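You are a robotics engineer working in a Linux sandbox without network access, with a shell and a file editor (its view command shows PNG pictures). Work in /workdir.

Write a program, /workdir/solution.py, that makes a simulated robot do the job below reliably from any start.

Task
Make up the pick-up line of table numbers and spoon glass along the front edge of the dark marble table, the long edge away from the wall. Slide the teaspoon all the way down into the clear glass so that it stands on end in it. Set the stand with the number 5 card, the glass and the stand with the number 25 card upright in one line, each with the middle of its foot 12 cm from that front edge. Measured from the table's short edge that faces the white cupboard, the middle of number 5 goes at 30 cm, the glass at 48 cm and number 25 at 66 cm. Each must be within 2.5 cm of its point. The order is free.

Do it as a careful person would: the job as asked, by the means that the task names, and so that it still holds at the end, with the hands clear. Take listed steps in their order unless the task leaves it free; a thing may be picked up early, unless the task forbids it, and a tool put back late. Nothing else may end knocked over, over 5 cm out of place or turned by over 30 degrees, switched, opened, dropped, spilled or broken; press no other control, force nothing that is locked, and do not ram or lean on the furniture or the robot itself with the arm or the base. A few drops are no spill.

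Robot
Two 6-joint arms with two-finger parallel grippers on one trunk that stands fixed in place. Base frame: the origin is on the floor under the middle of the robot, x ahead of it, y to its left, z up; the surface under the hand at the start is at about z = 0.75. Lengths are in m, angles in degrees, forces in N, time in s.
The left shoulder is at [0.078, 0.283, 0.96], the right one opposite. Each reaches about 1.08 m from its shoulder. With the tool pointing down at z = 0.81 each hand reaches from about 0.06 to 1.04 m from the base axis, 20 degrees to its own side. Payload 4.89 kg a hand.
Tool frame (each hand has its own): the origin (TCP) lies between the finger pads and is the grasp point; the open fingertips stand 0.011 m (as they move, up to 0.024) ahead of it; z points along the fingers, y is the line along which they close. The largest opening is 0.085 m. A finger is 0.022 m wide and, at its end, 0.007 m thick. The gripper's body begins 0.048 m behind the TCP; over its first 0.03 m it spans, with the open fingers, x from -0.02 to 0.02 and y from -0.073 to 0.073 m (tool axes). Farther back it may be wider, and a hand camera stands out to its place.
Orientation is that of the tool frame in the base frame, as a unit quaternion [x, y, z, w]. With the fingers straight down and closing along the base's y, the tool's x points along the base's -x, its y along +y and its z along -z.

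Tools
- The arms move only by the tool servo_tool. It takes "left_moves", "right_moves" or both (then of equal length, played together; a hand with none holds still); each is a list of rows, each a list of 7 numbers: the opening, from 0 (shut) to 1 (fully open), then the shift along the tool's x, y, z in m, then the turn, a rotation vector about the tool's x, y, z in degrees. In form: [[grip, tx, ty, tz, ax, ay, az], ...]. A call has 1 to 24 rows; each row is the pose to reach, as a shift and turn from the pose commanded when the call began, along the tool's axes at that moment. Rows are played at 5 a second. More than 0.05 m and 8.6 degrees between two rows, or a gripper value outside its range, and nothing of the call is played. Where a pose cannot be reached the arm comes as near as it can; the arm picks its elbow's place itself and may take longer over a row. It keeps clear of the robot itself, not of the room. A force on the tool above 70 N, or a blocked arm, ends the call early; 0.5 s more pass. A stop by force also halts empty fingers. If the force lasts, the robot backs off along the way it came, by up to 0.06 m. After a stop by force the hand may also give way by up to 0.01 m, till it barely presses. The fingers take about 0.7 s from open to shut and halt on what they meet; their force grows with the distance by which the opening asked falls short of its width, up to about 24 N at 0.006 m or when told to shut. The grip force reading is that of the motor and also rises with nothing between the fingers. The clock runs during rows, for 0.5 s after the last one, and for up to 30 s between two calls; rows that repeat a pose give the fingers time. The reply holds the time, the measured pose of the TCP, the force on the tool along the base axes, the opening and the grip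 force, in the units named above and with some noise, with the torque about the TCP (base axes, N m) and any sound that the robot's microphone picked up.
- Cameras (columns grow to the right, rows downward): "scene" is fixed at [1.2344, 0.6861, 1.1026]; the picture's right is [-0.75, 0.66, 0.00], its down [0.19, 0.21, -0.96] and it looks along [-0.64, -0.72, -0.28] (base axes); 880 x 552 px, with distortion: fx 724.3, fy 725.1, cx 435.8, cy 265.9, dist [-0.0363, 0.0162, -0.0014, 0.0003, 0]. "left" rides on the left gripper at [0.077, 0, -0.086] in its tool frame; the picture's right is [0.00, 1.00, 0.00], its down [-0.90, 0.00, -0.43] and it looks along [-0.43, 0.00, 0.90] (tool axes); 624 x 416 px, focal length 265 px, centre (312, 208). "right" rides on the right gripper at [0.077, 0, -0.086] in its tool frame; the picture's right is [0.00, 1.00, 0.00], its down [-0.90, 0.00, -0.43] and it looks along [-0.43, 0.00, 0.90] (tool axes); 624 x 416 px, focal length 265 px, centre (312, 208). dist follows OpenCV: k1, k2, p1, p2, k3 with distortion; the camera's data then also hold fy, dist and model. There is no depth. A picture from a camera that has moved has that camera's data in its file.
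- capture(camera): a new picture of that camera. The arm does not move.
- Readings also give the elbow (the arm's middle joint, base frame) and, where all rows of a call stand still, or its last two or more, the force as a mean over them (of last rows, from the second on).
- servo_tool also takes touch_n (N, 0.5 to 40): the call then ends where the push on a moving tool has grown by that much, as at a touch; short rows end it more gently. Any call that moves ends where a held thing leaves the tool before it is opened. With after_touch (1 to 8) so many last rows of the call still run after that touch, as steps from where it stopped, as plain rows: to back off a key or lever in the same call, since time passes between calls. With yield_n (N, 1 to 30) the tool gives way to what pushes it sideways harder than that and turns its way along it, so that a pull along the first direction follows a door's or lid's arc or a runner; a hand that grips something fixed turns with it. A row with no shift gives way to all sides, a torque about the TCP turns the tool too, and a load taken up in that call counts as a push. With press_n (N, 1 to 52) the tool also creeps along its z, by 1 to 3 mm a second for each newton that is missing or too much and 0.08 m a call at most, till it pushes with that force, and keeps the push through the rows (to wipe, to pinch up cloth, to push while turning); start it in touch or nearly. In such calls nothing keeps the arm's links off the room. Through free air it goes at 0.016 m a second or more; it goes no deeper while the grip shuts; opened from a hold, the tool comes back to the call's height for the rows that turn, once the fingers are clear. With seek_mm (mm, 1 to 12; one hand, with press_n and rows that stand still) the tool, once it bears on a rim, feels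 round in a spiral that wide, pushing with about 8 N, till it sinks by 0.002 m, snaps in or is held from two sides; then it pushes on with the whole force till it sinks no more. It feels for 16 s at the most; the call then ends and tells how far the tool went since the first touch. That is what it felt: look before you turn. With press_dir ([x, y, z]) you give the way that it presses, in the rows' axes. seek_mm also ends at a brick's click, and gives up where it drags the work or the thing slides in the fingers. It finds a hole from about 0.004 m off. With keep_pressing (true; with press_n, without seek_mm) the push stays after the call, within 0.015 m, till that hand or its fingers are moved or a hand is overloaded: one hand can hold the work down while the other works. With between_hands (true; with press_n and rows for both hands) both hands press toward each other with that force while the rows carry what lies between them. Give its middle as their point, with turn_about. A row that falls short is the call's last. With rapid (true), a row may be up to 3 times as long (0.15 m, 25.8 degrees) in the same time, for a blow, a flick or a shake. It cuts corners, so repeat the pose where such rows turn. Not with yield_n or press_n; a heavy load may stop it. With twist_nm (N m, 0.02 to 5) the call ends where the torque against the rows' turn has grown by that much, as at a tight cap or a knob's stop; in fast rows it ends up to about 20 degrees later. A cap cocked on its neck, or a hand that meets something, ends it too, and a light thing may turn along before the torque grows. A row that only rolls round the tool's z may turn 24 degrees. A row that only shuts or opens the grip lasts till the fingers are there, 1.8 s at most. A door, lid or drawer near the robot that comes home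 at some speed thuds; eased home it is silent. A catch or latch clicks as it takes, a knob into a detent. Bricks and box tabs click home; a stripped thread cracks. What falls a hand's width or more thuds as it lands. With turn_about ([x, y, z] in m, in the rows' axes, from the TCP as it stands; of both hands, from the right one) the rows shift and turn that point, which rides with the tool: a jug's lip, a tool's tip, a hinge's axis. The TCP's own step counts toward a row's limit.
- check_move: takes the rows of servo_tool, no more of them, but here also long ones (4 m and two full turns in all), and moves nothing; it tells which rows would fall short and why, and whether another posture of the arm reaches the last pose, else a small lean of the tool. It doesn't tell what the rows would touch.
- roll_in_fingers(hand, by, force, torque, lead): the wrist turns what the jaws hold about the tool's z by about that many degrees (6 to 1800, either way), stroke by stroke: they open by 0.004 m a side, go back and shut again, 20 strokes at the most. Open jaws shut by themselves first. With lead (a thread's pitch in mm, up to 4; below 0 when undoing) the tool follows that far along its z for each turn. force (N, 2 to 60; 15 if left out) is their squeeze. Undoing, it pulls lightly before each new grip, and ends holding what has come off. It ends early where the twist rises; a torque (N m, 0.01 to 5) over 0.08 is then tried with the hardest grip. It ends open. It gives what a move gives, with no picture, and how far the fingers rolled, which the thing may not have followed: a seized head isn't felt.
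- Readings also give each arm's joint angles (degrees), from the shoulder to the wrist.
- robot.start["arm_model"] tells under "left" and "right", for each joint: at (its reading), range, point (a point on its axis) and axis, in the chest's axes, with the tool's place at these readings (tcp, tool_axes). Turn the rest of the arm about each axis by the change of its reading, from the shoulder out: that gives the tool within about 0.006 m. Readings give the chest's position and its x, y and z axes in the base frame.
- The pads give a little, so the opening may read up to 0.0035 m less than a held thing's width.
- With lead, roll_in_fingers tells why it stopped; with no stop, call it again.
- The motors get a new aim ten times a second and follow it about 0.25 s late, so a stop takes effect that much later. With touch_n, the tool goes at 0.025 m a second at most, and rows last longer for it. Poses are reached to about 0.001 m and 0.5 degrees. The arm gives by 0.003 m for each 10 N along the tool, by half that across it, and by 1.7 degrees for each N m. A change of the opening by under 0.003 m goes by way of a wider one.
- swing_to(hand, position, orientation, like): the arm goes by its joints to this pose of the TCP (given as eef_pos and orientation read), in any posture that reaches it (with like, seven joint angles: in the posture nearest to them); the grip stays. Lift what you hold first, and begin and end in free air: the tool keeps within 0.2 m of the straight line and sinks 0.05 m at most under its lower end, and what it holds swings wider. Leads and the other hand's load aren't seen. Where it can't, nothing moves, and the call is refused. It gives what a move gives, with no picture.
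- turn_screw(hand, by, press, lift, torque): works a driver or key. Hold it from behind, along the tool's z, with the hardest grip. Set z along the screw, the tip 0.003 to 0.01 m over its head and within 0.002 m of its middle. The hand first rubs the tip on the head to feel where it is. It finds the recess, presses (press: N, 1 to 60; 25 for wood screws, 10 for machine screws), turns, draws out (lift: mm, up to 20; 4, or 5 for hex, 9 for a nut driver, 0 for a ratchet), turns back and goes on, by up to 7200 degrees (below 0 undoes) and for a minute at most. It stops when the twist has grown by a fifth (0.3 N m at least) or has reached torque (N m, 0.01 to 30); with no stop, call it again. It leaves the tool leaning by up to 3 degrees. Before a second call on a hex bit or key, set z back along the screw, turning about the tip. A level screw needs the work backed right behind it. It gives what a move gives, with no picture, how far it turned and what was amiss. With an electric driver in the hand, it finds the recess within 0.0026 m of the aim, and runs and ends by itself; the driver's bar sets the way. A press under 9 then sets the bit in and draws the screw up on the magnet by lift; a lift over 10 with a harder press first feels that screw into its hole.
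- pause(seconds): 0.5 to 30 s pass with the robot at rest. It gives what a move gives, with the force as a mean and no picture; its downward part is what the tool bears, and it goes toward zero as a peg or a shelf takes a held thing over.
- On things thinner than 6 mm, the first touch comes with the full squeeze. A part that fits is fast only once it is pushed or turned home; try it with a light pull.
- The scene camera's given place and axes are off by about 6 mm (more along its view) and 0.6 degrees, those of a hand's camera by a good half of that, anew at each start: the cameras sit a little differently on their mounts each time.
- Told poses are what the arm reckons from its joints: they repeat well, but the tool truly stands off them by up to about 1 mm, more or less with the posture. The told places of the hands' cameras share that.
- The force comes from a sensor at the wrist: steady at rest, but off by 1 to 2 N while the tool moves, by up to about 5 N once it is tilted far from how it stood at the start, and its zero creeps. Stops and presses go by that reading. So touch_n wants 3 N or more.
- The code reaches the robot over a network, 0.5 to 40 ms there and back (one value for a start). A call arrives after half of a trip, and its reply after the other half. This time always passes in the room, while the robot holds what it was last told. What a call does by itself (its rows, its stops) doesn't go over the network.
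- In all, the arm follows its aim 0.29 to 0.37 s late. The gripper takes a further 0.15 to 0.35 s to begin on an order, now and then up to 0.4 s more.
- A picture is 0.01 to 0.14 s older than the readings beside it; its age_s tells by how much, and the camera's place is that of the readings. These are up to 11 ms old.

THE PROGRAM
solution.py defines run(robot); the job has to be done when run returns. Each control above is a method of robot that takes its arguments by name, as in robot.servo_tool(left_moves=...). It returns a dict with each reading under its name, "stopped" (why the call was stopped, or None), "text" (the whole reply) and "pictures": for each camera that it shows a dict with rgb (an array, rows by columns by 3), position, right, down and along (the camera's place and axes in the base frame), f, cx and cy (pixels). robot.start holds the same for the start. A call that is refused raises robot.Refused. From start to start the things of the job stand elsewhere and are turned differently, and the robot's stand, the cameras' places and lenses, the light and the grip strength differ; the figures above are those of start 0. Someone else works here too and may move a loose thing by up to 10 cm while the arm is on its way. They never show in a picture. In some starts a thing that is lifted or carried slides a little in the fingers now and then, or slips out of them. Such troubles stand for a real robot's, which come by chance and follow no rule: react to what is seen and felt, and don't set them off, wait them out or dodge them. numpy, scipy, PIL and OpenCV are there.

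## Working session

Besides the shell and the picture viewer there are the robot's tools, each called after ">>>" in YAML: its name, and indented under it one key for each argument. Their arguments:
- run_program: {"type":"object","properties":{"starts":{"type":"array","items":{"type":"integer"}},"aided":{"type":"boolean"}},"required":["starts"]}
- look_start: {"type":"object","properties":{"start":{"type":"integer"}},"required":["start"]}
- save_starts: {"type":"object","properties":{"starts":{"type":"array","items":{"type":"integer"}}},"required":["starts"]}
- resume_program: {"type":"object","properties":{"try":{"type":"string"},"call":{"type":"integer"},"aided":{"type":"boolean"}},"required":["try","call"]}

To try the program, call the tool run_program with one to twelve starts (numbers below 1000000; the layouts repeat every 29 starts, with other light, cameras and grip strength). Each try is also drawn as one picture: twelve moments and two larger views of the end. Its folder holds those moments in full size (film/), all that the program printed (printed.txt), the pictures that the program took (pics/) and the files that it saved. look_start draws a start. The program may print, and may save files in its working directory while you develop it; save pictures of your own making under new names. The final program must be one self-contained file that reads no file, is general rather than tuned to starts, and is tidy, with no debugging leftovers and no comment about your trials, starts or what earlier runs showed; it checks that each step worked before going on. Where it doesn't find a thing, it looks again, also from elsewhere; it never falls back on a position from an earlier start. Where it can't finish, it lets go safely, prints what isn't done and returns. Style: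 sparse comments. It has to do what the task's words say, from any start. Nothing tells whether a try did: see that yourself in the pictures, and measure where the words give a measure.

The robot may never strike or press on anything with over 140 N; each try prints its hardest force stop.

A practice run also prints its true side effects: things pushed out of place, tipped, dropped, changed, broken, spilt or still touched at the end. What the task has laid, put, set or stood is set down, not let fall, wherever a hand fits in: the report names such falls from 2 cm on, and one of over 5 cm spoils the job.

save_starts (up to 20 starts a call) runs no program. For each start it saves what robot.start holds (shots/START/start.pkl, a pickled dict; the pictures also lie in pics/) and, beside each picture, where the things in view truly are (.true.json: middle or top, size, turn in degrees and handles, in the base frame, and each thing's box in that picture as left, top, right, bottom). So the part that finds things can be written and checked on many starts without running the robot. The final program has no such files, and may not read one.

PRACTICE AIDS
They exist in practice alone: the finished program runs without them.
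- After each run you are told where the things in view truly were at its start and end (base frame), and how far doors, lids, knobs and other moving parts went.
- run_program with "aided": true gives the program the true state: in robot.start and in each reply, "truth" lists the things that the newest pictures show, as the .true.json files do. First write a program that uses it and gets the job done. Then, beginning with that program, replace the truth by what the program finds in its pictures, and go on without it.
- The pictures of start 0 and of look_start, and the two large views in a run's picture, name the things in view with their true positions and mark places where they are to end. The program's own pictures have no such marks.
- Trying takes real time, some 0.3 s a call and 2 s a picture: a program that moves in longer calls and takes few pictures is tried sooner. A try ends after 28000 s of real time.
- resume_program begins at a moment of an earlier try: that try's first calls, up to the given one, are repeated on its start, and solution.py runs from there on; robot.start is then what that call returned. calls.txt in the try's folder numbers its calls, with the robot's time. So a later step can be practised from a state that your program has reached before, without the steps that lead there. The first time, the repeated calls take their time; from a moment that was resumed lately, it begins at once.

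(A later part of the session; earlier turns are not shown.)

```bash
cd /workdir; cat parts/h_job.py
```

```text
# ---------------------------------------------------------------- the job

# Rows of (u, v, yaw, tilt) for the right hand and for the left.
SWEEP = (((0.11, 0.13, 0, -8), (0.11, 0.70, 0, -8)), ((0.11, 0.42, 0, -8), (0.11, 1.0, 0, -8)),
         ((0.27, 0.46, -50, 0), (0.27, 1.0, -60, 0)), ((0.31, 0.36, 10, 10), (0.31, 0.84, -10, 10)),
         ((0.27, 0.13, 60, 0), (0.27, 0.66, 50, 0)))
SWEEP_SHIFTS = np.array([[0.0, 0.0], [0.05, 0.06], [-0.03, -0.06]])
# The least clearance and the highest cost of a plan; the later pairs count only at need.
DEMANDS = ((0.01, 4.0), (0.002, 4.0), (0.002, np.inf))
TOLERANCE = 0.013
ROUNDS = 24


def unlike(old_yaws):
    return lambda yaws: sum(2 * np.exp(-wrap(yaws - old) ** 2 / 0.5) for old in old_yaws)


class Job:
    def __init__(self, robot):
        self.arms = [Arm(robot, hand) for hand in HANDS]
        self.scene, self.missing, self.next = None, set(), None
        self.tries, self.set_aside = collections.Counter(), collections.Counter()

    # ---- the first look around

    def look_with_both(self, poses):
        ways = {}
        for arm, pose in zip(self.arms, poses):
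            easy = np.r_[0.6, arm.linkage.base[1], pose[2:]]
            nearer = pose + np.linspace(0, 1, 40)[:, None] * (easy - pose)
            ways[arm] = nearer[np.argmax(arm.linkage.solve(nearer)[1] > 0.3)]
        drive(ways)
        return [arm.look() for arm in self.arms]

    def sweep(self, table, shift):
        return [view for pair in SWEEP for view in self.look_with_both(
            [np.r_[table.xy(u, v) + shift, 1.07, np.radians([yaw, tilt])] for u, v, yaw, tilt in pair])]

    def survey(self, shift):
        drive({arm: np.r_[arm.pose[:2], 1.1, arm.pose[3:]] for arm in self.arms})
        views = self.look_with_both([np.r_[shift + (0.56, y), 1.12, 0.0, np.radians(-15)] for y in (-0.35, 0.25)])
        table = find_table(views)
        if table is None:
            raise Hitch("the table was not found")
        views += self.sweep(table, shift)
        if not calibrate(views, table, {arm.hand: arm.mount for arm in self.arms}):
            raise Hitch("the marble showed too little")
        table = refine_table(views, table)
        if table is None:
            raise Hitch("the table's edges were not found")
        self.scene = take_stock(self.arms, table, views)
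        things = self.scene.things
        inks = {name: self.read_card(things[name], views) for name in ("a", "b")}
        for name, number in zip(sorted(inks, key=inks.get), ("5", "25")):
            things[number] = things.pop(name)
        LOG.scene(self)  # DEV

    def read_card(self, stand, views):
        yaws = []
        for _ in range(5):
            turn, shift, score = find_card(views, stand.xy)
            inks = []
            for view in views:
                sight = view.told_at - at_height(stand.xy, CARD_TOP - CARD_HALF)
                if abs(sight[:2] @ unit(turn + np.pi / 2)) > 0.4 * np.linalg.norm(sight) and np.linalg.norm(sight) < 0.5:
                    inks.append(ink_shape(view, stand.xy + shift, turn))
            inks = [ink for ink in inks if ink is not None]
            LOG.say("card", score, inks)  # DEV
            if inks and score > CARD_SCORE:
                return np.median(inks)
            views = [self.find(stand, lambda y: 3 * np.abs(np.cos(y - stand.turn)) + unlike(yaws)(y))]
            yaws.append(views[0].yaw)
        raise Hitch("a card could not be read")

    # ---- keeping track

    def look_at(self, thing, dislike):
        """Bring the handier arm to a viewpoint and take a picture."""
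        options = [(cost, pose, arm) for arm in self.arms for cost, pose in self.scene.viewpoints(arm, thing, dislike)]
        if not options:
            raise Hitch(f"there is no viewpoint for the {thing.kind}")
        _, pose, arm = min(options, key=lambda option: option[0])
        self.rest(self.scene.other(arm))
        self.travel(arm, pose)
        return arm.look()

    def shows(self, thing, view, within=0.008, strictness=1.0):
        """Whether a picture has the thing where it should be; refines that place (in a flat view only sideways)."""
        score, xy, turn = judge([view], self.scene.table, thing.kind, thing.xy, thing.turn)
        LOG.found(thing, "shows", [(score, xy, turn)])  # DEV
        sight = xy - view.told_at[:2]
        steep = view.told_at[2] - TABLE_Z > 0.7 * np.linalg.norm(sight) and view.told_at[2] > RIM_Z + 0.08
        if score < strictness * thing.least_score or np.linalg.norm(xy - thing.xy) > (within if steep else 0.011):
            return False
        if not steep:
            xy, turn = xy - sight * ((xy - thing.xy) @ sight) / (sight @ sight), thing.turn
        thing.xy, thing.turn = xy, turn
        return True

    def spot(self, thing, views, grid):
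        """Take the best match in a part of the table as the thing's place, if there is a fair one."""
        allowed = self.scene.room.distance(at_height(grid.xy, TABLE_Z + 0.01)) > -0.01
        for other in self.scene.things.values():
            if other is not thing and "spoon" not in (thing.kind, other.kind):
                allowed &= np.linalg.norm(grid.xy - other.xy, axis=-1) > 0.06
        found = search(views, self.scene.table, thing.kind, grid, 10, allowed)
        LOG.found(thing, "spot", found)  # DEV
        if not found or found[0][0] < thing.least_score:
            return False
        thing.xy = found[0][1]
        if thing.kind == "spoon":
            thing.turn = found[0][2]
        return True

    def find(self, thing, dislike=lambda yaws: 0.0):
        """Look for a thing, from ever other sides, till a picture shows it where it is thought to be."""
        origin, yaws, shifts = thing.xy, [], iter(SWEEP_SHIFTS)
        for attempt in range(7):
            view = self.look_at(thing, lambda y: dislike(y) + unlike(yaws[-2:])(y))
            yaws.append(view.yaw)
            if self.shows(thing, view):
                if thing.kind == "stand":
                    turn, _, score = find_card([view], thing.xy)
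                    LOG.card(thing, turn, score)  # DEV
                    thing.turn = turn if score > CARD_SCORE else thing.turn
                return view
            if attempt in (2, 5):
                self.rest_both()
                spotted = self.spot(thing, self.sweep(self.scene.table, next(shifts)), self.scene.table.grid(0.0015, 0.04))
            else:
                spotted = self.spot(thing, [view], Grid.around(origin, 0.25, 0.0015))
            if not spotted:
                thing.xy = origin
        raise Hitch(f"the {thing.kind} was not found")

    def look_into_glass(self):
        """Find the glass and see from two sides whether the spoon stands in it."""
        glass, yaws, turns = self.scene.things["glass"], [], []
        for attempt in range(4):
            view = self.find(glass, unlike(yaws))
            yaws.append(view.yaw)
            score, turn = find_leaning_spoon(view, glass.xy)
            LOG.say("leaning", round(score, 2), round(np.degrees(turn)))  # DEV
            if score > LEANING_SCORE and any(abs(wrap(turn - old)) < 0.25 for old in turns):
                glass.has_spoon, glass.turn = True, turn
                self.scene.things.pop("spoon", None)
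                return
            if score > LEANING_SCORE:
                turns.append(turn)
            elif not turns and attempt >= 2 * glass.has_spoon:
                break
        glass.has_spoon = False
        self.scene.things.setdefault("spoon", Spoon(glass.xy))

    def review(self):
        """Look at everything anew."""
        things = self.scene.things
        may_be_in = "spoon" not in things or "spoon" in self.missing or np.linalg.norm(things["spoon"].xy - things["glass"].xy) < 0.13
        self.missing = set()
        for name in ("glass", "spoon", "5", "25"):
            try:
                if name == "glass" and may_be_in:
                    self.look_into_glass()
                elif name in things:
                    self.find(things[name])
            except Hitch as hitch:
                print("While looking:", hitch)
                self.missing.add(name)

    # ---- handling

    def travel(self, arm, pose):
        route = self.scene.space(arm, self.scene.other(arm).pose).route(arm.pose, pose)
        if route is None:
            raise Hitch("there is no clear way for the hand")
        arm.opening = MAX_OPENING
        drive({arm: route[0][1:]})

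    def rest(self, arm):
        if path_length(np.array([arm.pose, rest_pose(arm)])) > 0.01:
            self.travel(arm, rest_pose(arm))

    def rest_both(self):
        for arm in sorted(self.arms, key=lambda arm: -path_length(np.array([arm.pose, rest_pose(arm)]))):
            self.rest(arm)

    def withdraw(self, arm, stations):
        """Back off straight to the first station, then climb by those of the others that are clear."""
        drive({arm: stations[0]}, 0.015)
        space = self.scene.space(arm, self.scene.other(arm).pose)
        for station in stations[1:]:
            if station[2] > arm.pose[2] and space.strain(station[None])[1][0]:
                self.travel(arm, station)

    def pick(self, arm, thing, style, yaw):
        """Approach a thing, looking from each station, and grip it; gives the pose of the grasp."""
        self.rest(self.scene.other(arm))
        self.travel(arm, thing.stations(style, yaw)[0])
        passed = []
        try:
            for index in range(len(style) - 1):
                if index:
                    drive({arm: thing.stations(style, yaw)[index]}, 0.03)
                passed.insert(0, arm.pose)
                turn = thing.turn
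                if not self.shows(thing, arm.look(), 0.008 if index < len(style) - 2 else 0.004, 0.7):
                    raise Hitch(f"the {thing.kind} is not where it was")
                yaw += thing.turn - turn
            self.close_in(arm, thing, *thing.stations(style, yaw)[-2:])
        except Hitch:
            thing.misses.append((thing.xy, yaw))
            if arm.opening == thing.shut:
                arm.grip(thing.opening)
            self.withdraw(arm, passed)
            raise
        return arm.pose

    def close_in(self, arm, thing, before, grasp):
        arm.opening = thing.opening_at(grasp[3])
        drive({arm: before})
        if thing.kind == "spoon":
            if arm.feel(grasp + 0.006 * UP, 0.004) or not arm.feel(grasp - 0.006 * UP, 0.001):
                raise Hitch("the fingers did not meet the table by the spoon")
        elif arm.feel(grasp, 0.005 if thing.kind == "stand" else 0.003):
            raise Hitch(f"the fingers met something on their way to the {thing.kind}")
        arm.grip(thing.shut)
        if not arm.holds(thing):
            raise Hitch(f"the fingers missed the {thing.kind}")
        thing.square_to(arm.pose)

    def carry(self, arm, thing, grasp, end):
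        route = self.scene.carry_route(arm, thing, grasp, arm.pose, end)
        if route is None:
            raise Hitch(f"there is no clear way for the {thing.kind}")
        drive({arm: route[0][1:]}, 0.018)
        if not arm.holds(thing):
            raise Hitch(f"the {thing.kind} slipped out")

    def set_down(self, arm, thing, style, grasp):
        """Lower the thing, if it is still held, till it stands; let go and withdraw."""
        low = np.r_[arm.pose[:2], grasp[2], arm.pose[3:]]
        if arm.holds(thing) and not arm.feel(low + 0.012 * UP, 0.004, thing.touch):
            arm.feel(low - 0.008 * UP, 0.0015, thing.touch)
        if arm.holds(thing):
            arm.grip(thing.opening)
        thing.follow(grasp, arm.pose)
        stations = thing.stations(style, arm.pose[3])
        self.withdraw(arm, [arm.pose + stations[-2] - stations[-1], *stations[-3::-1]])

    def put_back(self, arm, thing, style, grasp):
        try:
            if arm.holds(thing):
                self.carry(arm, thing, grasp, grasp + (0.1 if thing.kind == "spoon" else LIFT) * UP)
        finally:
            self.set_down(arm, thing, style, grasp)

    def move(self, thing, plan):
        _, arm, style, yaw, end = plan
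        grasp = self.pick(arm, thing, style, yaw)
        try:
            drive({arm: grasp + LIFT * UP}, 0.012)
            self.carry(arm, thing, grasp, end)
        except Hitch:
            self.put_back(arm, thing, style, grasp)
            raise
        self.set_down(arm, thing, style, grasp)
        self.find(thing)

    def check_spoon(self, arm, spoon, grasp):
        """The held spoon's tip in tool axes, and how far it has swung since it was gripped."""
        score, tip, droop = find_held_spoon(arm.look(), spoon.tip(grasp), -grasp[4])
        LOG.say("held", round(score, 2), np.round(tip, 4), "swing", round(np.degrees(droop + grasp[4]), 1))  # DEV
        if not arm.holds(spoon) or arm.width < 0.0045 or score < HELD_SCORE:
            raise Hitch("the spoon does not sit right in the fingers")
        return tip, max(droop + grasp[4], 0.0)

    def lower_spoon(self, arm, spoon, grasp):
        """Slide the spoon down into the glass till it meets the floor; gives the hand's way out."""
        glass = self.scene.things["glass"]
        tip, swing = self.check_spoon(arm, spoon, grasp)
        costs, poses = self.scene.dips(arm, tip, arm.pose[4] - swing, arm.pose[3:4])
        if not np.isfinite(costs[0]):
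            raise Hitch("the spoon cannot be lowered as it is held")
        over, by_rim, at_mouth, down, away = poses[0]
        drive({arm: over}, 0.012)
        try:
            if arm.feel(by_rim, 0.005) or rim_match(arm.look(), glass.xy) < RIM_SCORE:
                raise Hitch("the glass is not where it was")
            if not (arm.feel(at_mouth, 0.005) or arm.feel(down + 0.012 * UP, 0.004)):
                arm.feel(down - 0.008 * UP, 0.001)
            if not arm.holds(spoon) or arm.pose[2] > down[2] + 0.013:
                raise Hitch("the spoon did not go down into the glass")
        except Hitch:
            drive({arm: np.r_[arm.pose[:2], over[2:]]}, 0.012)
            raise
        return away + arm.pose - down

    def dip(self, spoon, plan):
        _, arm, style, yaw, end = plan
        grasp = self.pick(arm, spoon, style, yaw)
        try:
            drive({arm: grasp + LIFT * UP}, 0.012)
            self.check_spoon(arm, spoon, grasp)
            self.carry(arm, spoon, grasp, end)
            away = self.lower_spoon(arm, spoon, grasp)
        except Hitch:
            self.put_back(arm, spoon, style, grasp)
            raise
        arm.grip(spoon.opening)
        glass = self.scene.things["glass"]
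        glass.has_spoon, glass.turn = True, arm.pose[3]
        del self.scene.things["spoon"]
        self.withdraw(arm, [away, away + 0.1 * UP])
        self.look_into_glass()
        if not glass.has_spoon:
            raise Hitch("the spoon does not stand in the glass")

    # ---- deciding

    def misplaced(self):
        things = self.scene.things
        return [name for name in ("glass", "5", "25") if np.linalg.norm(things[name].xy - self.scene.goal(name)) > TOLERANCE]

    def steps(self):
        """What could be done next, the most useful first, as (name, goal, for whose sake it is only set aside)."""
        scene = self.scene
        goals = {name: scene.goal(name) for name in self.misplaced() if name not in self.missing}
        blockers = {name: scene.blockers(scene.things[name], goal) for name, goal in goals.items()}
        if "spoon" in scene.things and not self.missing & {"spoon", "glass"}:
            goals["spoon"], blockers["spoon"] = None, []
        order = sorted((name for name in ("glass", "spoon", "5", "25") if name in goals),
                       key=lambda name: (self.tries[name] // 4, name != self.next))
        for name in order:
            if not blockers[name]:
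                yield name, goals[name], None
            if name == "spoon" and not scene.lies_handy(scene.things[name]):
                yield from self.asides(name, name)
        for name in order:
            for other in blockers[name] + ["spoon"] * (name == "spoon"):
                yield from self.asides(other, name)

    def clearing_steps(self, *demands):
        """Ways of setting a thing aside after which another can be got at."""
        scene = self.scene
        for name, goal, _ in self.steps():
            for other in scene.things:
                if other != name:
                    yield from (step for step in self.asides(other, name) if scene.supposing(*step[:2]).plan(name, goal, *demands))

    def asides(self, name, for_name):
        """Each time a thing is set aside again, only farther places are left."""
        places = [] if name in self.missing else self.scene.spare_places(self.scene.things[name])
        return [(name, place, for_name) for place in places[2 * self.set_aside[name]:]]

    def choose(self):
        for demands in DEMANDS:
            for name, goal, for_name in itertools.chain(self.steps(), self.clearing_steps(*demands)):
                plan = self.scene.plan(name, goal, *demands)
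                LOG.plan(self.scene.things[name], goal, plan)  # DEV
                if plan is not None:
                    return name, goal, for_name, plan
        return None

    def step(self):
        """Do the next thing; tells whether there was one."""
        choice = self.choose()
        if choice is None:
            return False
        name, goal, for_name, plan = choice
        self.tries[name] += 1
        (self.dip if goal is None else self.move)(self.scene.things[name], plan)
        self.set_aside[name] += for_name is not None
        self.next = None if for_name == name else for_name
        return True

    def work(self):
        """Do the job; gives what is left undone."""
        for shift in SWEEP_SHIFTS:
            try:
                self.survey(shift)
                break
            except Hitch as hitch:
                print("Looking again:", hitch)
        else:
            return ["everything, as the table and its things were not all found"]
        doubtful = False
        for _ in range(ROUNDS):
            try:
                if doubtful:
                    self.review()
                acted = self.step()
                if doubtful and not acted:
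                    break
                doubtful = not acted
            except Hitch as hitch:
                print("Looking again:", hitch)
                LOG.say("HITCH", hitch)  # DEV
                doubtful = True
        undone = [f"{name} is not seen at its place" for name in LINE_PLACES if name in self.missing or name in self.misplaced()]
        if "spoon" in self.scene.things:
            undone.append("the spoon is not in the glass")
        try:
            self.rest_both()
        except Hitch as hitch:
            undone.append(f"the hands are not at rest ({hitch})")
        return undone


def run(robot):
    LOG.begin(robot)  # DEV
    undone = Job(robot).work()
    LOG.end()  # DEV
    print("Not done: " + "; ".join(undone) if undone else "Done.")
```

```bash
cd /workdir; cat parts/d_plan.py
```

```text
# ---------------------------------------------------------------- reach and clearance
# A tool pose is (x, y, z, yaw, tilt): the fingers lean by `tilt` from straight down toward `yaw`
# and close along a level line.

UP = np.array([0.0, 0.0, 1.0, 0.0, 0.0])
POSE_SCALE = np.array([1.0, 1.0, 1.0, 0.3, 0.3])
FINGERTIPS = 4


def tool_axes(poses):
    yaw, tilt = poses[..., 3], poses[..., 4]
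    c, s, ct, st = np.cos(yaw), np.sin(yaw), np.cos(tilt), np.sin(tilt)
    return np.stack([np.stack([-c * ct, -s * ct, -st], -1), np.stack([-s, c, 0 * c], -1),
                     np.stack([c * st, s * st, -ct], -1)], -1)


def to_tool(pose, points):
    return (points - pose[:3]) @ tool_axes(pose)


def from_tool(poses, points):
    return poses[..., None, :3] + points @ np.swapaxes(tool_axes(poses), -1, -2)


def fingertip_reach(opening):
    return np.interp(opening, [0.0, 0.02, 0.04, 0.06, 0.075, MAX_OPENING], [0.0245, 0.024, 0.0225, 0.019, 0.015, 0.011])


def hand_spheres(opening):
    """Rows of x, y, z and radius in the tool frame, the fingertips first."""
    y, tip = opening / 2, fingertip_reach(opening)
    pair = [(y + 0.005, tip - 0.008, 0.012), (y + 0.007, tip - 0.025, 0.013), (y + 0.016, tip - 0.045, 0.02),
            (0.04 + y / 3, -0.058, 0.021), (0.053, -0.085, 0.021), (0.02, -0.07, 0.025)]
    rows = [(0.0, side * y, z, r) for y, z, r in pair for side in (-1, 1)]
    rows += [(0, 0, -0.12, 0.042), (0, 0, -0.16, 0.042), (0, 0, -0.2, 0.048), (0, 0, -0.242, 0.058), (0, 0, -0.275, 0.052),
             (0.08, 0, -0.098, 0.023), (0.052, 0, -0.115, 0.012), (-0.041, 0, -0.096, 0.022), (-0.041, 0, -0.114, 0.022)]
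    return np.array(rows)


class Linkage:
    """Where an arm's links lie for given tool poses, with the elbow up."""

    def __init__(self, start, hand):
        model = start["arm_model"][hand]
        point, across = np.array(model["point"]), np.array(model["axis"][1])
        in_plane = point - np.outer(point @ across, across)
        centre = point[5] + np.array(model["axis"][5]) * ((point[6] - point[5]) @ model["axis"][5])
        self.base = np.array(start["chest position"]) + point[0]
        self.upper, self.fore = (np.linalg.norm(in_plane[b] - in_plane[a]) for a, b in ((1, 3), (3, 4)))
        self.offset = (centre - point[0]) @ across
        self.wrist, self.tool = np.linalg.norm(centre - point[5]), np.linalg.norm(centre - model["tcp"])

    def solve(self, poses):
        """Shoulder, elbow (both sides), forearm's end, wrist (two points), and the ease: above 0 in reach."""
        axes = tool_axes(poses)
        centre = poses[:, :3] - self.tool * axes[..., 2]
        away = centre - self.base
        radius = np.hypot(away[:, 0], away[:, 1])
        heading = np.arctan2(away[:, 1], away[:, 0]) - np.arcsin(np.clip(self.offset / radius, -1, 1))
        ahead, across = at_height(unit(heading).T, 0.0), at_height(unit(heading + np.pi / 2).T, 0.0)
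        link = np.cross(axes[..., 2], across)
        bend = np.linalg.norm(link, axis=1)
        link /= bend[:, None] + 1e-9
        wrist = centre - self.wrist * link
        out, up = np.sum((wrist - self.base) * ahead, 1), wrist[:, 2] - self.base[2]
        span = np.hypot(out, up)
        rise = np.arctan2(up, out) + np.arccos(np.clip((self.upper ** 2 + span ** 2 - self.fore ** 2) / (2 * self.upper * span), -1, 1))
        elbow = self.base + self.upper * (np.cos(rise)[:, None] * ahead + np.sin(rise)[:, None] * UP[:3])
        roll = np.arctan2(np.sum(link * axes[..., 1], 1), -np.sum(link * axes[..., 0], 1))
        ease = np.min([(self.upper + self.fore - 0.006 - span) / 0.04, (span - 0.24) / 0.08, (radius - 0.24) / 0.08,
                       (np.radians(168) - np.abs(roll)) / 0.35, (bend - 0.42) / 0.2,
                       (np.pi - np.abs(poses[:, 3] - heading)) / 0.1], 0)
        side = self.offset * across
        return (self.base + side, elbow + side, elbow, wrist - side, wrist, centre), ease

    def spheres(self, poses, opening):
        (_, outer, elbow, end, wrist, centre), ease = self.solve(poses)
        links = [(centre, wrist, 0.5, 0.056), (centre, wrist, 1.0, 0.06), (centre, wrist, 1.3, 0.048),
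                 (wrist, end, 0.33, 0.061), (wrist, end, 0.67, 0.061), (wrist, end, 1.0, 0.069), (wrist, end, 1.25, 0.056),
                 (end, elbow, 0.15, 0.055), (end, elbow, 0.3, 0.055), (end, elbow, 0.5, 0.055), (end, elbow, 0.7, 0.06),
                 (elbow, outer, 0.5, 0.11)]
        hand = hand_spheres(opening)
        points = np.concatenate([from_tool(poses, hand[:, :3]), np.stack([a + (b - a) * t for a, b, t, _ in links], 1)], 1)
        return points, np.r_[hand[:, 3], [link[3] for link in links]], ease


def prism(xy, low, high, radius=0.0, half=(0.0, 0.0), turn=0.0):
    return xy[0], xy[1], low, high, radius, half[0], half[1], turn


def prism_distance(points, shape):
    x, y, low, high, radius, half_a, half_b, turn = map(np.float32, shape)
    a, b = points[..., 0] - x, points[..., 1] - y
    if half_a or half_b:
        a, b = a * np.cos(turn) + b * np.sin(turn), b * np.cos(turn) - a * np.sin(turn)
        a, b = np.maximum(np.abs(a) - half_a, 0), np.maximum(np.abs(b) - half_b, 0)
    level, upright = np.sqrt(a * a + b * b) - radius, np.maximum(low - points[..., 2], points[..., 2] - high)
    return np.sqrt(np.maximum(level, 0) ** 2 + np.maximum(upright, 0) ** 2) + np.minimum(np.maximum(level, upright), 0)


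class Room:
    """What does not move: the table, the clutter on it, unseen space beyond it and the robot's frame."""

    def __init__(self, table, grid, heights, bases):
        self.table, self.grid = table, grid
        self.top = prism(table.xy(TABLE_DEPTH / 2, TABLE_LENGTH / 2), 0.0, TABLE_Z, 0.01,
                         (TABLE_DEPTH / 2, TABLE_LENGTH / 2), table.angle)
        # Small things along the wall hardly show, so that strip is entered only at need.
        self.doubtful = prism(table.xy(TABLE_DEPTH, TABLE_LENGTH / 2), 0.0, TABLE_Z + 0.1, 0.0, (0.105, TABLE_LENGTH / 2), table.angle)
        x = bases[0][0]
        self.shapes = [prism((x, 0.0), 0.0, 0.81, 0.02, (0.09, 0.53)), prism((0.0, 0.0), 0.0, 2.0, 0.06)]
        self.shapes += [prism(base, 0.0, base[2] + 0.07, 0.08) for base in bases]
        self.shapes += [prism(table.xy(u, v), 0.0, 2.0, 0.2, half, table.angle) for u, v, half in (
            (TABLE_DEPTH + 0.21, 0.6, (0.0, 1.5)), (1.0, -0.38, (0.7, 0.0)), (0.6, TABLE_LENGTH + 0.45, (1.0, 0.0)))]
        solid = np.arange(0.0, 0.45, grid.step) < heights[..., None]
        self.clutter = np.full(solid.shape, 1.0, np.float32)
        if solid.any():
            self.clutter[:] = (ndimage.distance_transform_edt(~solid) - ndimage.distance_transform_edt(solid)) * grid.step

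    def distance(self, points):
        cell = np.concatenate([self.grid.cell(points), (points[..., 2:] - TABLE_Z) / self.grid.step], -1)
        cell = np.clip(np.rint(cell).astype(int), 0, np.array(self.clutter.shape) - 1)
        distance = self.clutter[cell[..., 0], cell[..., 1], cell[..., 2]]
        for shape in self.shapes:
            distance = np.minimum(distance, prism_distance(points, shape))
        return distance


class Space:
    """Ease and clearance of one arm, with a given opening and load, among given shapes."""

    def __init__(self, linkage, room, shapes, opening=MAX_OPENING, load=None):
        self.linkage, self.room, self.shapes, self.opening, self.load = linkage, room, shapes, opening, load

    def measure(self, poses):
        flat = poses.reshape(-1, 5)
        points, radii, ease = self.linkage.spheres(flat, self.opening)
        above = (prism_distance(points[:, FINGERTIPS:], self.room.top) - radii[FINGERTIPS:]).min(1)
        if self.load is not None:
            load = from_tool(flat, self.load[:, :3])
            above = np.minimum(above, 2 * (load[..., 2].min(1) - TABLE_Z - 0.015))
            points, radii = np.concatenate([points, load], 1), np.r_[radii, self.load[:, 3]]
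        points = points.astype(np.float32)
        distance = self.room.distance(points)
        for shape in self.shapes:
            distance = np.minimum(distance, prism_distance(points, shape))
        doubt = (prism_distance(points, self.room.doubtful) - radii).min(1)
        clear = np.min([(distance - radii).min(1), above + 0.01, np.maximum(doubt, 0.007 + 0.03 * doubt)], 0)
        return ease.reshape(poses.shape[:-1]), clear.reshape(poses.shape[:-1])

    def strain(self, poses, want=0.04, margin=0.002):
        """A cost for each pose, and whether it may be used at all."""
        ease, clear = self.measure(poses)
        cost = 0.3 * np.maximum(1 - ease, 0) ** 2 + np.maximum(1 - clear / want, 0) ** 2
        if self.load is not None:
            inward = self.room.table.uv(from_tool(poses, self.load[:, :3]).mean(-2)).min(-1)
            cost += np.clip(1 - inward / 0.07, 0, 2) ** 2
        return cost + 20 * np.maximum(-ease, 0) + 400 * np.maximum(0.006 - clear, 0), (ease > 0) & (clear > margin)

    def route(self, start, end, want=0.05, climb=0.0):
        """Corner poses of a clear way and its cost, or None; `climb` is the cost of height above both ends."""
        floor = min(start[2], end[2])
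        ends = self.measure(np.array([start, end]))
        need_ease, need_clear = min(0.0, ends[0].min() - 0.02), min(0.008, ends[1].min() - 0.002)
        line = along_path(np.array([start, end]), 60)
        if self.strain(line, min(want, max(ends[1].min() - 0.002, 0.012)))[0].max() <= max(self.strain(line[[0, -1]], 0.012)[0].max(), 0.1):
            return np.array([start, end]), path_length(line) + self.strain(line, want)[0].mean()

        def costs(corners, count):
            poses = np.array([along_path(c, count) for c in corners])
            strain = self.strain(poses, want)[0]
            height = np.maximum(poses[..., 2] - max(start[2], end[2]), 0)
            return path_length(corners) + strain.mean(1) + 0.3 * strain.max(1) + climb * (height.mean(1) + height.max(1))

        random = np.random.default_rng(0)
        for attempt in range(3):
            shares = np.sort(random.uniform(-0.1, 1.1, (150, 2 + attempt)).clip(0, 1), 1)
            shares[::3, 0], shares[::3, -1] = 0.0, 1.0
            vias = start + shares[..., None] * (end - start)
            vias += random.normal(size=vias.shape) * random.uniform(0, 1, (150, 1, 1)) * [0.16, 0.16, 0.03, 0.5, 0.0]
            vias[::3, :, 2] = random.uniform(max(start[2], end[2]), 1.14, (50, 1))
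            for size in (0.06, 0.04, 0.03, 0.02, 0.012, 0.008, 0.0):
                vias[..., 2] = vias[..., 2].clip(floor, 1.2)
                corners = np.concatenate([np.broadcast_to(start, (len(vias), 1, 5)), vias, np.broadcast_to(end, (len(vias), 1, 5))], 1)
                cost = costs(corners, 40 if size else 110)
                best = np.argsort(cost)[:8]
                changed = np.repeat(vias[best], 8 if size > 0.01 else 1, 0)
                change = random.normal(size=changed.shape) * (random.uniform(size=changed.shape) < 0.5) * size * [1, 1, 0.7, 4, 0]
                vias = np.concatenate([vias[best], changed + change])
            for index in best:
                ease, clear = self.measure(along_path(corners[index], 200))
                if ease.min() >= need_ease and clear.min() >= need_clear:
                    return corners[index], cost[index]
        return None


def path_length(corners):
    return np.linalg.norm(np.diff(corners, axis=-2) * POSE_SCALE, axis=-1).sum(-1)


def along_path(corners, shares):
    """Poses at given shares of the way (or at so many even steps)."""
    shares = np.linspace(0, 1, shares) if np.isscalar(shares) else shares
    gone = np.r_[0, np.cumsum(np.linalg.norm(np.diff(corners, axis=0) * POSE_SCALE, axis=1) + 1e-9)]
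    return np.stack([np.interp(shares * gone[-1], gone, column) for column in corners.T], 1)
```

```bash
cd /workdir; python show.py 025_start83 61 62 63 64 2>&1 | tail -3; cat show.py | head -30; sed -n 1,300p parts/c_find.py
```

```text
62 []
63 []
64 []
from dev import *
d=loadrun(sys.argv[1]); ids=list(map(int,sys.argv[2:]))
ims=[]
for i in ids:
    im=d['views'][i]['rgb'].copy(); cv2.putText(im,str(i),(5,20),0,0.7,(255,255,0),2); ims.append(im)
    print(i,[(t['name'][:8],t.get('centre'),t.get('yaw'),t.get('tilt')) for t in d['views'][i]['truth'] or [] if t['name'] in('teaspoon','tumbler')])
sheet(ims,2 if len(ids)<5 else 3,scale=1 if len(ids)<5 else 0.75)


# ---------------------------------------------------------------- finding the things

def spoon_outline():
    """Points and ways of the outline, the handle's first; the bowl lies toward +x."""
    handle = np.r_[-69.3, -68.6, np.linspace(-66, 20, 26)]
    s = np.r_[handle, 25, 26.5, np.linspace(28.5, 66, 15), 68.5, 70] / 1000
    half = np.interp(s * 1000, [-69.3, -68.6, -66, -60, -40, -20, 0, 10, 20, 24, 26, 30, 35, 40, 45, 50, 55, 60, 66, 70],
                     [0.7, 2.4, 4.2, 4.6, 4.2, 3.3, 2.6, 2.3, 2.4, 3.1, 4.8, 9.5, 12.4, 13.8, 14.4, 14.1, 13, 10.9, 7, 3.6]) / 1000
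    side = np.c_[s, half, TABLE_Z + np.interp(s, [-0.07, -0.05, 0, 0.022, 0.03, 0.07], [0.003, 0.003, 0.009, 0.013, 0.011, 0.008])]
    way = np.gradient(side[:, :2], axis=0)
    points = np.stack([side, side * [1, -1, 1]], 1).reshape(-1, 3)
    way = np.stack([way, way * [1, -1]], 1).reshape(-1, 2)
    return np.r_[points, [[0.07, y, SPOON_Z] for y in (-0.001, 0.001)]], np.r_[way / np.linalg.norm(way, axis=1, keepdims=True), [[0, 1]] * 2]


def ring_outline(radius, z):
    angles = np.radians(np.arange(0, 360, 5))
    return at_height(radius * unit(angles).T, z), unit(angles + np.pi / 2).T


OUTLINES = {"stand": ring_outline(FOOT_R, FOOT_Z), "glass": ring_outline(RIM_R, RIM_Z), "spoon": spoon_outline()}
CARD_SCORE, RIM_SCORE, LEANING_SCORE, HELD_SCORE = 0.33, 0.45, 0.24, 0.17


def edge_field(light, seen, sigma):
    """Gradient directions as doubled angles, so that light and dark lines count alike."""
    rows, cols = np.gradient(blur(light, sigma))
    slope = rows + 1j * cols
    power = np.abs(slope) ** 2
    return (slope ** 2 / (power + 4 * np.median(power[seen]) + 1e-9)).astype(np.complex64)


def sharpness(view, points):
    return np.minimum(1.0, 0.0011 / view.pixel_size(points)) ** 2


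def outline_scores(views, kind, grid):
    """For each cell the best match of the outline, and the turn at which it is best."""
    points, way = OUTLINES[kind]
    z = points[:, 2].mean()
    field, weight = np.zeros(grid.shape, np.complex64), np.zeros(grid.shape)
    for view in views:
        light, seen = view.flat(grid, z)
        seen = ndimage.minimum_filter(seen, 5)
        if seen.sum() > 200:
            w = seen * sharpness(view, at_height(grid.xy, z))
            field += w * edge_field(light, seen, 0.8)
            weight += w
    field /= weight + 0.12
    planes = [blur(part.astype(np.float32), 0.6) for part in (field.real, field.imag)]
    reach = int(np.ceil(0.075 / grid.step))
    turns = np.radians(np.arange(0, 360, 5)) if kind == "spoon" else np.zeros(1)
    scores = []
    for turn in turns:
        cells = np.rint(turned(points[:, :2], turn) / grid.step).astype(int) + reach
        normal = 2 * (np.arctan2(way[:, 1], way[:, 0]) + turn + np.pi / 2)
        score = 0.0
        for plane, part in zip(planes, (np.cos(normal), np.sin(normal))):
            kernel = np.zeros((2 * reach + 1,) * 2, np.float32)
            np.add.at(kernel, tuple(cells.T), part / len(points))
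            score = score + cv2.filter2D(plane, -1, kernel, borderType=cv2.BORDER_CONSTANT)
        scores.append(score)
    return np.max(scores, 0), turns[np.argmax(scores, 0)]


def turned(xy, angle):
    c, s = np.cos(angle), np.sin(angle)
    return np.stack([c * xy[..., 0] - s * xy[..., 1], s * xy[..., 0] + c * xy[..., 1]], -1)


def outline_match(views, outline):
    """Agreement of picture edges with an outline: a function of the view that gives (candidate, point, xyz) places and ways."""
    total, weight = 0.0, 0.0
    for view in views:
        points, ways = outline(view)
        field, seen = view.sample(points, view.edges())
        step = view.project(points + 1e-3 * ways) - view.project(points)
        normal = 2 * np.arctan2(step[..., 1], -step[..., 0])
        w = seen * sharpness(view, points)
        total = total + w * (field[..., 0] * np.cos(normal) + field[..., 1] * np.sin(normal))
        weight = weight + w
    return total / (weight + 0.12)


def round_outline(kind, view, xy):
    """The ring and the upright sides of a stand or the glass, as they show from one view."""
    points, way = OUTLINES[kind]
    sight = xy - view.told_at[:2]
    heading = np.arctan2(sight[1], sight[0])
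    if kind == "stand":
        far = np.clip(3 * points[:, :2] @ unit(heading) / FOOT_R, 0, 1)
        points = at_height(points[:, :2] * (1 - 0.06 * far[:, None]), TABLE_Z + 0.0007 + 0.004 * far)
        z, radii = np.linspace(0.02, 0.1, 12), np.full(12, 0.0018)
    else:
        z, radii = np.linspace(0.01, 0.085, 12), np.linspace(0.0345, 0.0385, 12)
    sides = []
    for side in (-1, 1):
        angles = heading + side * np.arccos(-np.minimum(radii / np.linalg.norm(sight), 0.9))
        sides.append(at_height(radii[:, None] * unit(angles).T, TABLE_Z + z))
    return np.concatenate([points] + sides), np.r_[at_height(way, 0.0), np.tile([0.0, 0.0, 1.0], (24, 1))]


def spoon_match(views, middles, turns, weights, doubt):
    """Score of each candidate spoon (middle, and rotation from lying along x); weights run from butt to tip."""
    points, way = OUTLINES["spoon"]
    axes = np.swapaxes(turns.as_matrix(), 1, 2)

    def match(points, way):
        placed = middles[:, None] + (points - [0.0, 0.0, SPOON_Z]) @ axes, at_height(way, 0.0) @ axes
        return outline_match(views, lambda view: placed)

    part, rim = np.digitize(points[:, 0], [-0.0655, 0.022, 0.033, 0.0665]), points[:, 0] > 0.028
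    score = match(points, way) @ (np.array(weights) / sum(weights) / np.bincount(part))[part]
    if doubt:
        # Reflections draw smaller bowls inside the true one; only the true one has no edges around it.
        halo = (points[rim] - [0.047, 0, 0]) * [1.1, 1.17, 1] + [0.047, 0, 0]
        score -= doubt * np.maximum(match(halo, way[rim]), 0).mean(1)
    return score


def lattice(*values):
    return np.array(list(itertools.product(*values)))


def climb(score, start, steps, sizes):
    """Search a shrinking lattice for the parameters with the best score."""
    best = np.array(start, float)
    moves = lattice(*(np.unique(step * np.arange(-2, 3)) for step in steps))
    for size in sizes:
        scores = score(best + size * moves)
        best = best + size * moves[scores.argmax()]
    return scores.max(), best


def judge(views, table, kind, xy, turn):
    """Fit an outline near a first guess; gives its score, place and turn."""
    if kind == "spoon":
        def score(poses):
            return spoon_match(views, at_height(poses, SPOON_Z), Rotation.from_euler("z", poses[:, 2:]), (1, 3, 1, 3, 1), 0.3)

        near = climb(score, [*xy, turn], [1, 1, 25], (0.0012, 0.0012))[1]
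        poses = near + np.arange(-0.009, 0.0091, 0.00075)[:, None] * np.r_[unit(near[2]), 0.0]
        match, (*xy, turn) = climb(score, poses[score(poses).argmax()], [1, 1, 25], (0.0005, 0.0002))
        beside = np.array([[s, side * (0.026 if s > 0.02 else 0.015)] for s in np.linspace(-0.07, 0.07, 12) for side in (-1, 1)])
        beside = turned(beside, turn)
    else:
        def score(places):
            def outline(view):
                points, ways = round_outline(kind, view, places.mean(0))
                return points + at_height(places, 0.0)[:, None], ways
            return outline_match(views, outline).mean(1)

        match, xy = climb(score, xy, [1, 1], (0.002, 0.002, 0.0007, 0.0002))
        beside = ring_outline(0.048 if kind == "stand" else 0.025, TABLE_Z)[0][::3, :2]
    share = marble_share(views, table, at_height(xy + beside, TABLE_Z)).mean()
    LOG.parts = match, share  # DEV
    return match * (0.4 + 0.6 * share), np.array(xy), turn


def search(views, table, kind, grid, count=6, allowed=True):
    """The best separate matches in the allowed cells of the grid, best first."""
    score, turn = outline_scores(views, kind, grid)
    score[~(table.covers(grid.xy, 0.005) & allowed)] = 0
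    peaks = np.argwhere((score == ndimage.maximum_filter(score, int(0.02 / grid.step))) & (score > 0.04))
    peaks = sorted(map(tuple, peaks), key=lambda cell: -score[cell])[:count]
    found = []
    for match in sorted((judge(views, table, kind, grid.xy[cell], turn[cell]) for cell in peaks), key=lambda m: -m[0]):
        if all(np.linalg.norm(match[1] - other[1]) > 0.05 for other in found):
            found.append(match)
    return found


def marble_share(views, table, points):
    """For each point, the share of the views that show marble there (1 where none can tell)."""
    points = points.reshape(1, -1, 3)
    plain, count = 0.0, 0.0
    for view in views:
        value, seen = view.sample(points, view.marble(table))
        seen &= table.covers(view.on_plane(view.project(points), TABLE_Z), 0.003)
        plain, count = plain + value * seen, count + seen
    return ((plain + 0.01) / (count + 0.01))[0]


def card_outline(xy, turns, shifts):
    t = np.linspace(-0.9, 0.9, 16) * CARD_HALF
    middle, rim = (CARD_LOW + CARD_TOP) / 2, np.full(16, CARD_HALF)
    across, up = np.r_[t, t, rim, -rim], middle + np.r_[rim, -rim, t, t]
    level = np.repeat([1.0, 0.0], 32)
    along = unit(turns).T[:, None]
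    points = at_height(xy + shifts[:, None] + across[:, None] * along, up)
    return points, at_height(level[:, None] * along, 1 - level)


def find_card(views, xy):
    """The direction of the card's width, its offset from the foot, and how well it shows."""
    near = lattice(*[(-0.002, 0, 0.002)] * 2)
    turns = np.radians(np.arange(0, 180, 2.0))
    turns, shifts = np.repeat(turns, len(near)), np.tile(near, (len(turns), 1))
    outline = card_outline(xy, turns, shifts)
    score = outline_match(views, lambda view: outline).mean(1)
    best = score.argmax()
    return turns[best], shifts[best], score[best]


def ink_shape(view, xy, turn):
    """Log of the ink's width over its height: one tall digit is below 0, two low ones are above."""
    across, up = np.meshgrid(np.arange(-0.027, 0.0271, 0.0005), np.arange(CARD_LOW + 0.018, CARD_TOP - 0.006, 0.0005))
    light, seen = view.sample(at_height(xy + across[..., None] * unit(turn), up))
    dark = np.percentile(light, 70) - light
    if seen.mean() < 0.97 or dark.max() < 0.4:
        return None
    ink = np.clip(dark / np.percentile(dark, 99) - 0.3, 0, 0.4)
    spread = np.cov(across.ravel(), up.ravel(), aweights=ink.ravel())
    return 0.5 * np.log(spread[0, 0] / spread[1, 1])


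def find_leaning_spoon(view, xy):
    """Score and direction of a spoon whose tip is on the glass's floor and whose handle rests on the rim."""
    def score(poses):
        toward, back, aside = poses.T
        tip = at_height(xy + turned(np.c_[-back, aside], toward), GLASS_FLOOR)
        shaft = at_height(xy + (RIM_R - 0.002) * unit(toward).T, RIM_Z) - tip
        shaft /= np.linalg.norm(shaft, axis=1, keepdims=True)
        turns = Rotation.from_euler("ZY", np.c_[np.arctan2(-shaft[:, 1], -shaft[:, 0]), np.arcsin(shaft[:, 2])])
        # Seen end on, a spoon cannot be told from streaks on the glass.
        side_on = unit(toward).T @ sight[:2] < 0.22 * np.linalg.norm(sight)
        return side_on * spoon_match([view], tip + SPOON_HALF * shaft, turns, (1, 9, 0.5, 1.5, 0), 0.0)

    sight = view.told_at - at_height(xy, RIM_Z)
    poses = lattice(np.radians(np.arange(0, 360, 2.0)), (0.0, 0.01, 0.02, 0.028), (-0.008, 0.0, 0.008))
    match, best = climb(score, poses[score(poses).argmax()], [0.015, 0.002, 0.002], (1, 0.4))
    return match, best[0]


def find_held_spoon(view, tip, droop):
    """Score, tip (tool axes) and droop (toward the tool's z) of a spoon that may have slid or swung in the fingers."""
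    tool, length = Rotation.from_matrix(view.tool_axes), tip[0] / np.cos(droop)
    pivot = np.array([0.0, 0.0, tip[2] - length * np.sin(droop)])

    def place(poses, short):
        turns = Rotation.from_euler("xzy", np.c_[np.full(len(poses), np.pi), poses[:, 2], -poses[:, 3]])
        return pivot + poses[:, 1:2] * [0, 1, 0] + turns.apply((poses[:, :1] - short) * [1, 0, 0]), turns

    def score(poses):
        middles, turns = place(poses, SPOON_HALF)
        return spoon_match([view], view.tcp + tool.apply(middles), tool * turns, (1, 1, 1, 3, 1), 0.7)

    poses = lattice(length + np.arange(-0.02, 0.021, 0.001), [0.0], np.radians(np.arange(-4, 4.1)),
                    droop + np.radians(np.arange(-20, 61, 2.5)))
    match, best = climb(score, poses[score(poses).argmax()], [0.0006, 0.0004, 0.006, 0.02], (1, 1, 1, 0.5, 0.5))
    return match, place(best[None], 0.0)[0][0], best[3]


def rim_match(view, xy):
    """How well the part of the glass's rim that a held spoon leaves in view fits near a place."""
    points, way = OUTLINES["glass"]
    rim = points + at_height(xy, 0.0)
    free = view.sample(rim[None])[1][0] & (np.abs((rim - view.tcp) @ view.tool_axes[:, 1]) > 0.018)
    if free.sum() < 10:
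        return 0.0

    def score(shifts):
        placed = rim[free] + shifts[:, None], np.broadcast_to(at_height(way[free], 0.0), (len(shifts), free.sum(), 3))
        return outline_match([view], lambda view: placed).mean(1)

    return score(lattice(*[np.arange(-0.006, 0.0061, 0.0005)] * 2, (-0.002, 0.0, 0.002))).max()


def clutter_heights(views, table, grid, ignore):
    """Height of whatever else stands on the table, carved from the views that show marble behind it."""
    def open_share(z):
        free, count = np.zeros(grid.shape), np.zeros(grid.shape)
        points = at_height(grid.xy, z)
        for view in views:
            plain, seen = view.sample(points, view.marble(table))
            seen &= table.covers(view.on_plane(view.project(points), TABLE_Z), 0.003)
            free += seen * (plain > 0.5)
            count += seen
        return np.where(count > 0, free / np.maximum(count, 1), np.nan), count

    ground, looks = open_share(TABLE_Z + 0.002)
    taken = ground <= 0.5
    for xy, radius in ignore:
        taken &= np.linalg.norm(grid.xy - xy, axis=-1) > radius
    taken = ndimage.binary_fill_holes(ndimage.binary_closing(ndimage.binary_opening(taken), iterations=2))
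    blobs, number = ndimage.label(taken)
    levels = np.arange(0.02, 0.29, 0.02)
    solid = np.logical_and.accumulate([~(open_share(TABLE_Z + h)[0] > 0.3) for h in levels])
    heights = np.zeros(grid.shape)
    for index in range(1, number + 1):
        blob = blobs == index
        inside, outside = (ndimage.distance_transform_edt(m) * grid.step for m in (blob, ~blob))
        rims = [ground[(gap > 0.007) & (gap < 0.016) & np.isfinite(ground)] for gap in (inside, outside)]
        # The outline of something flat falls on the same place from every side.
        flat = min(map(len, rims)) > 10 and looks[blob].mean() > 3 and rims[1].mean() - rims[0].mean() > 0.83
        if not flat and np.sum(ground[blob] < 0.3) > 8:
            heights[ndimage.binary_dilation(blob)] = 0.03 + 0.02 * np.percentile(solid.sum(0)[blob], 80)
    return heights
```

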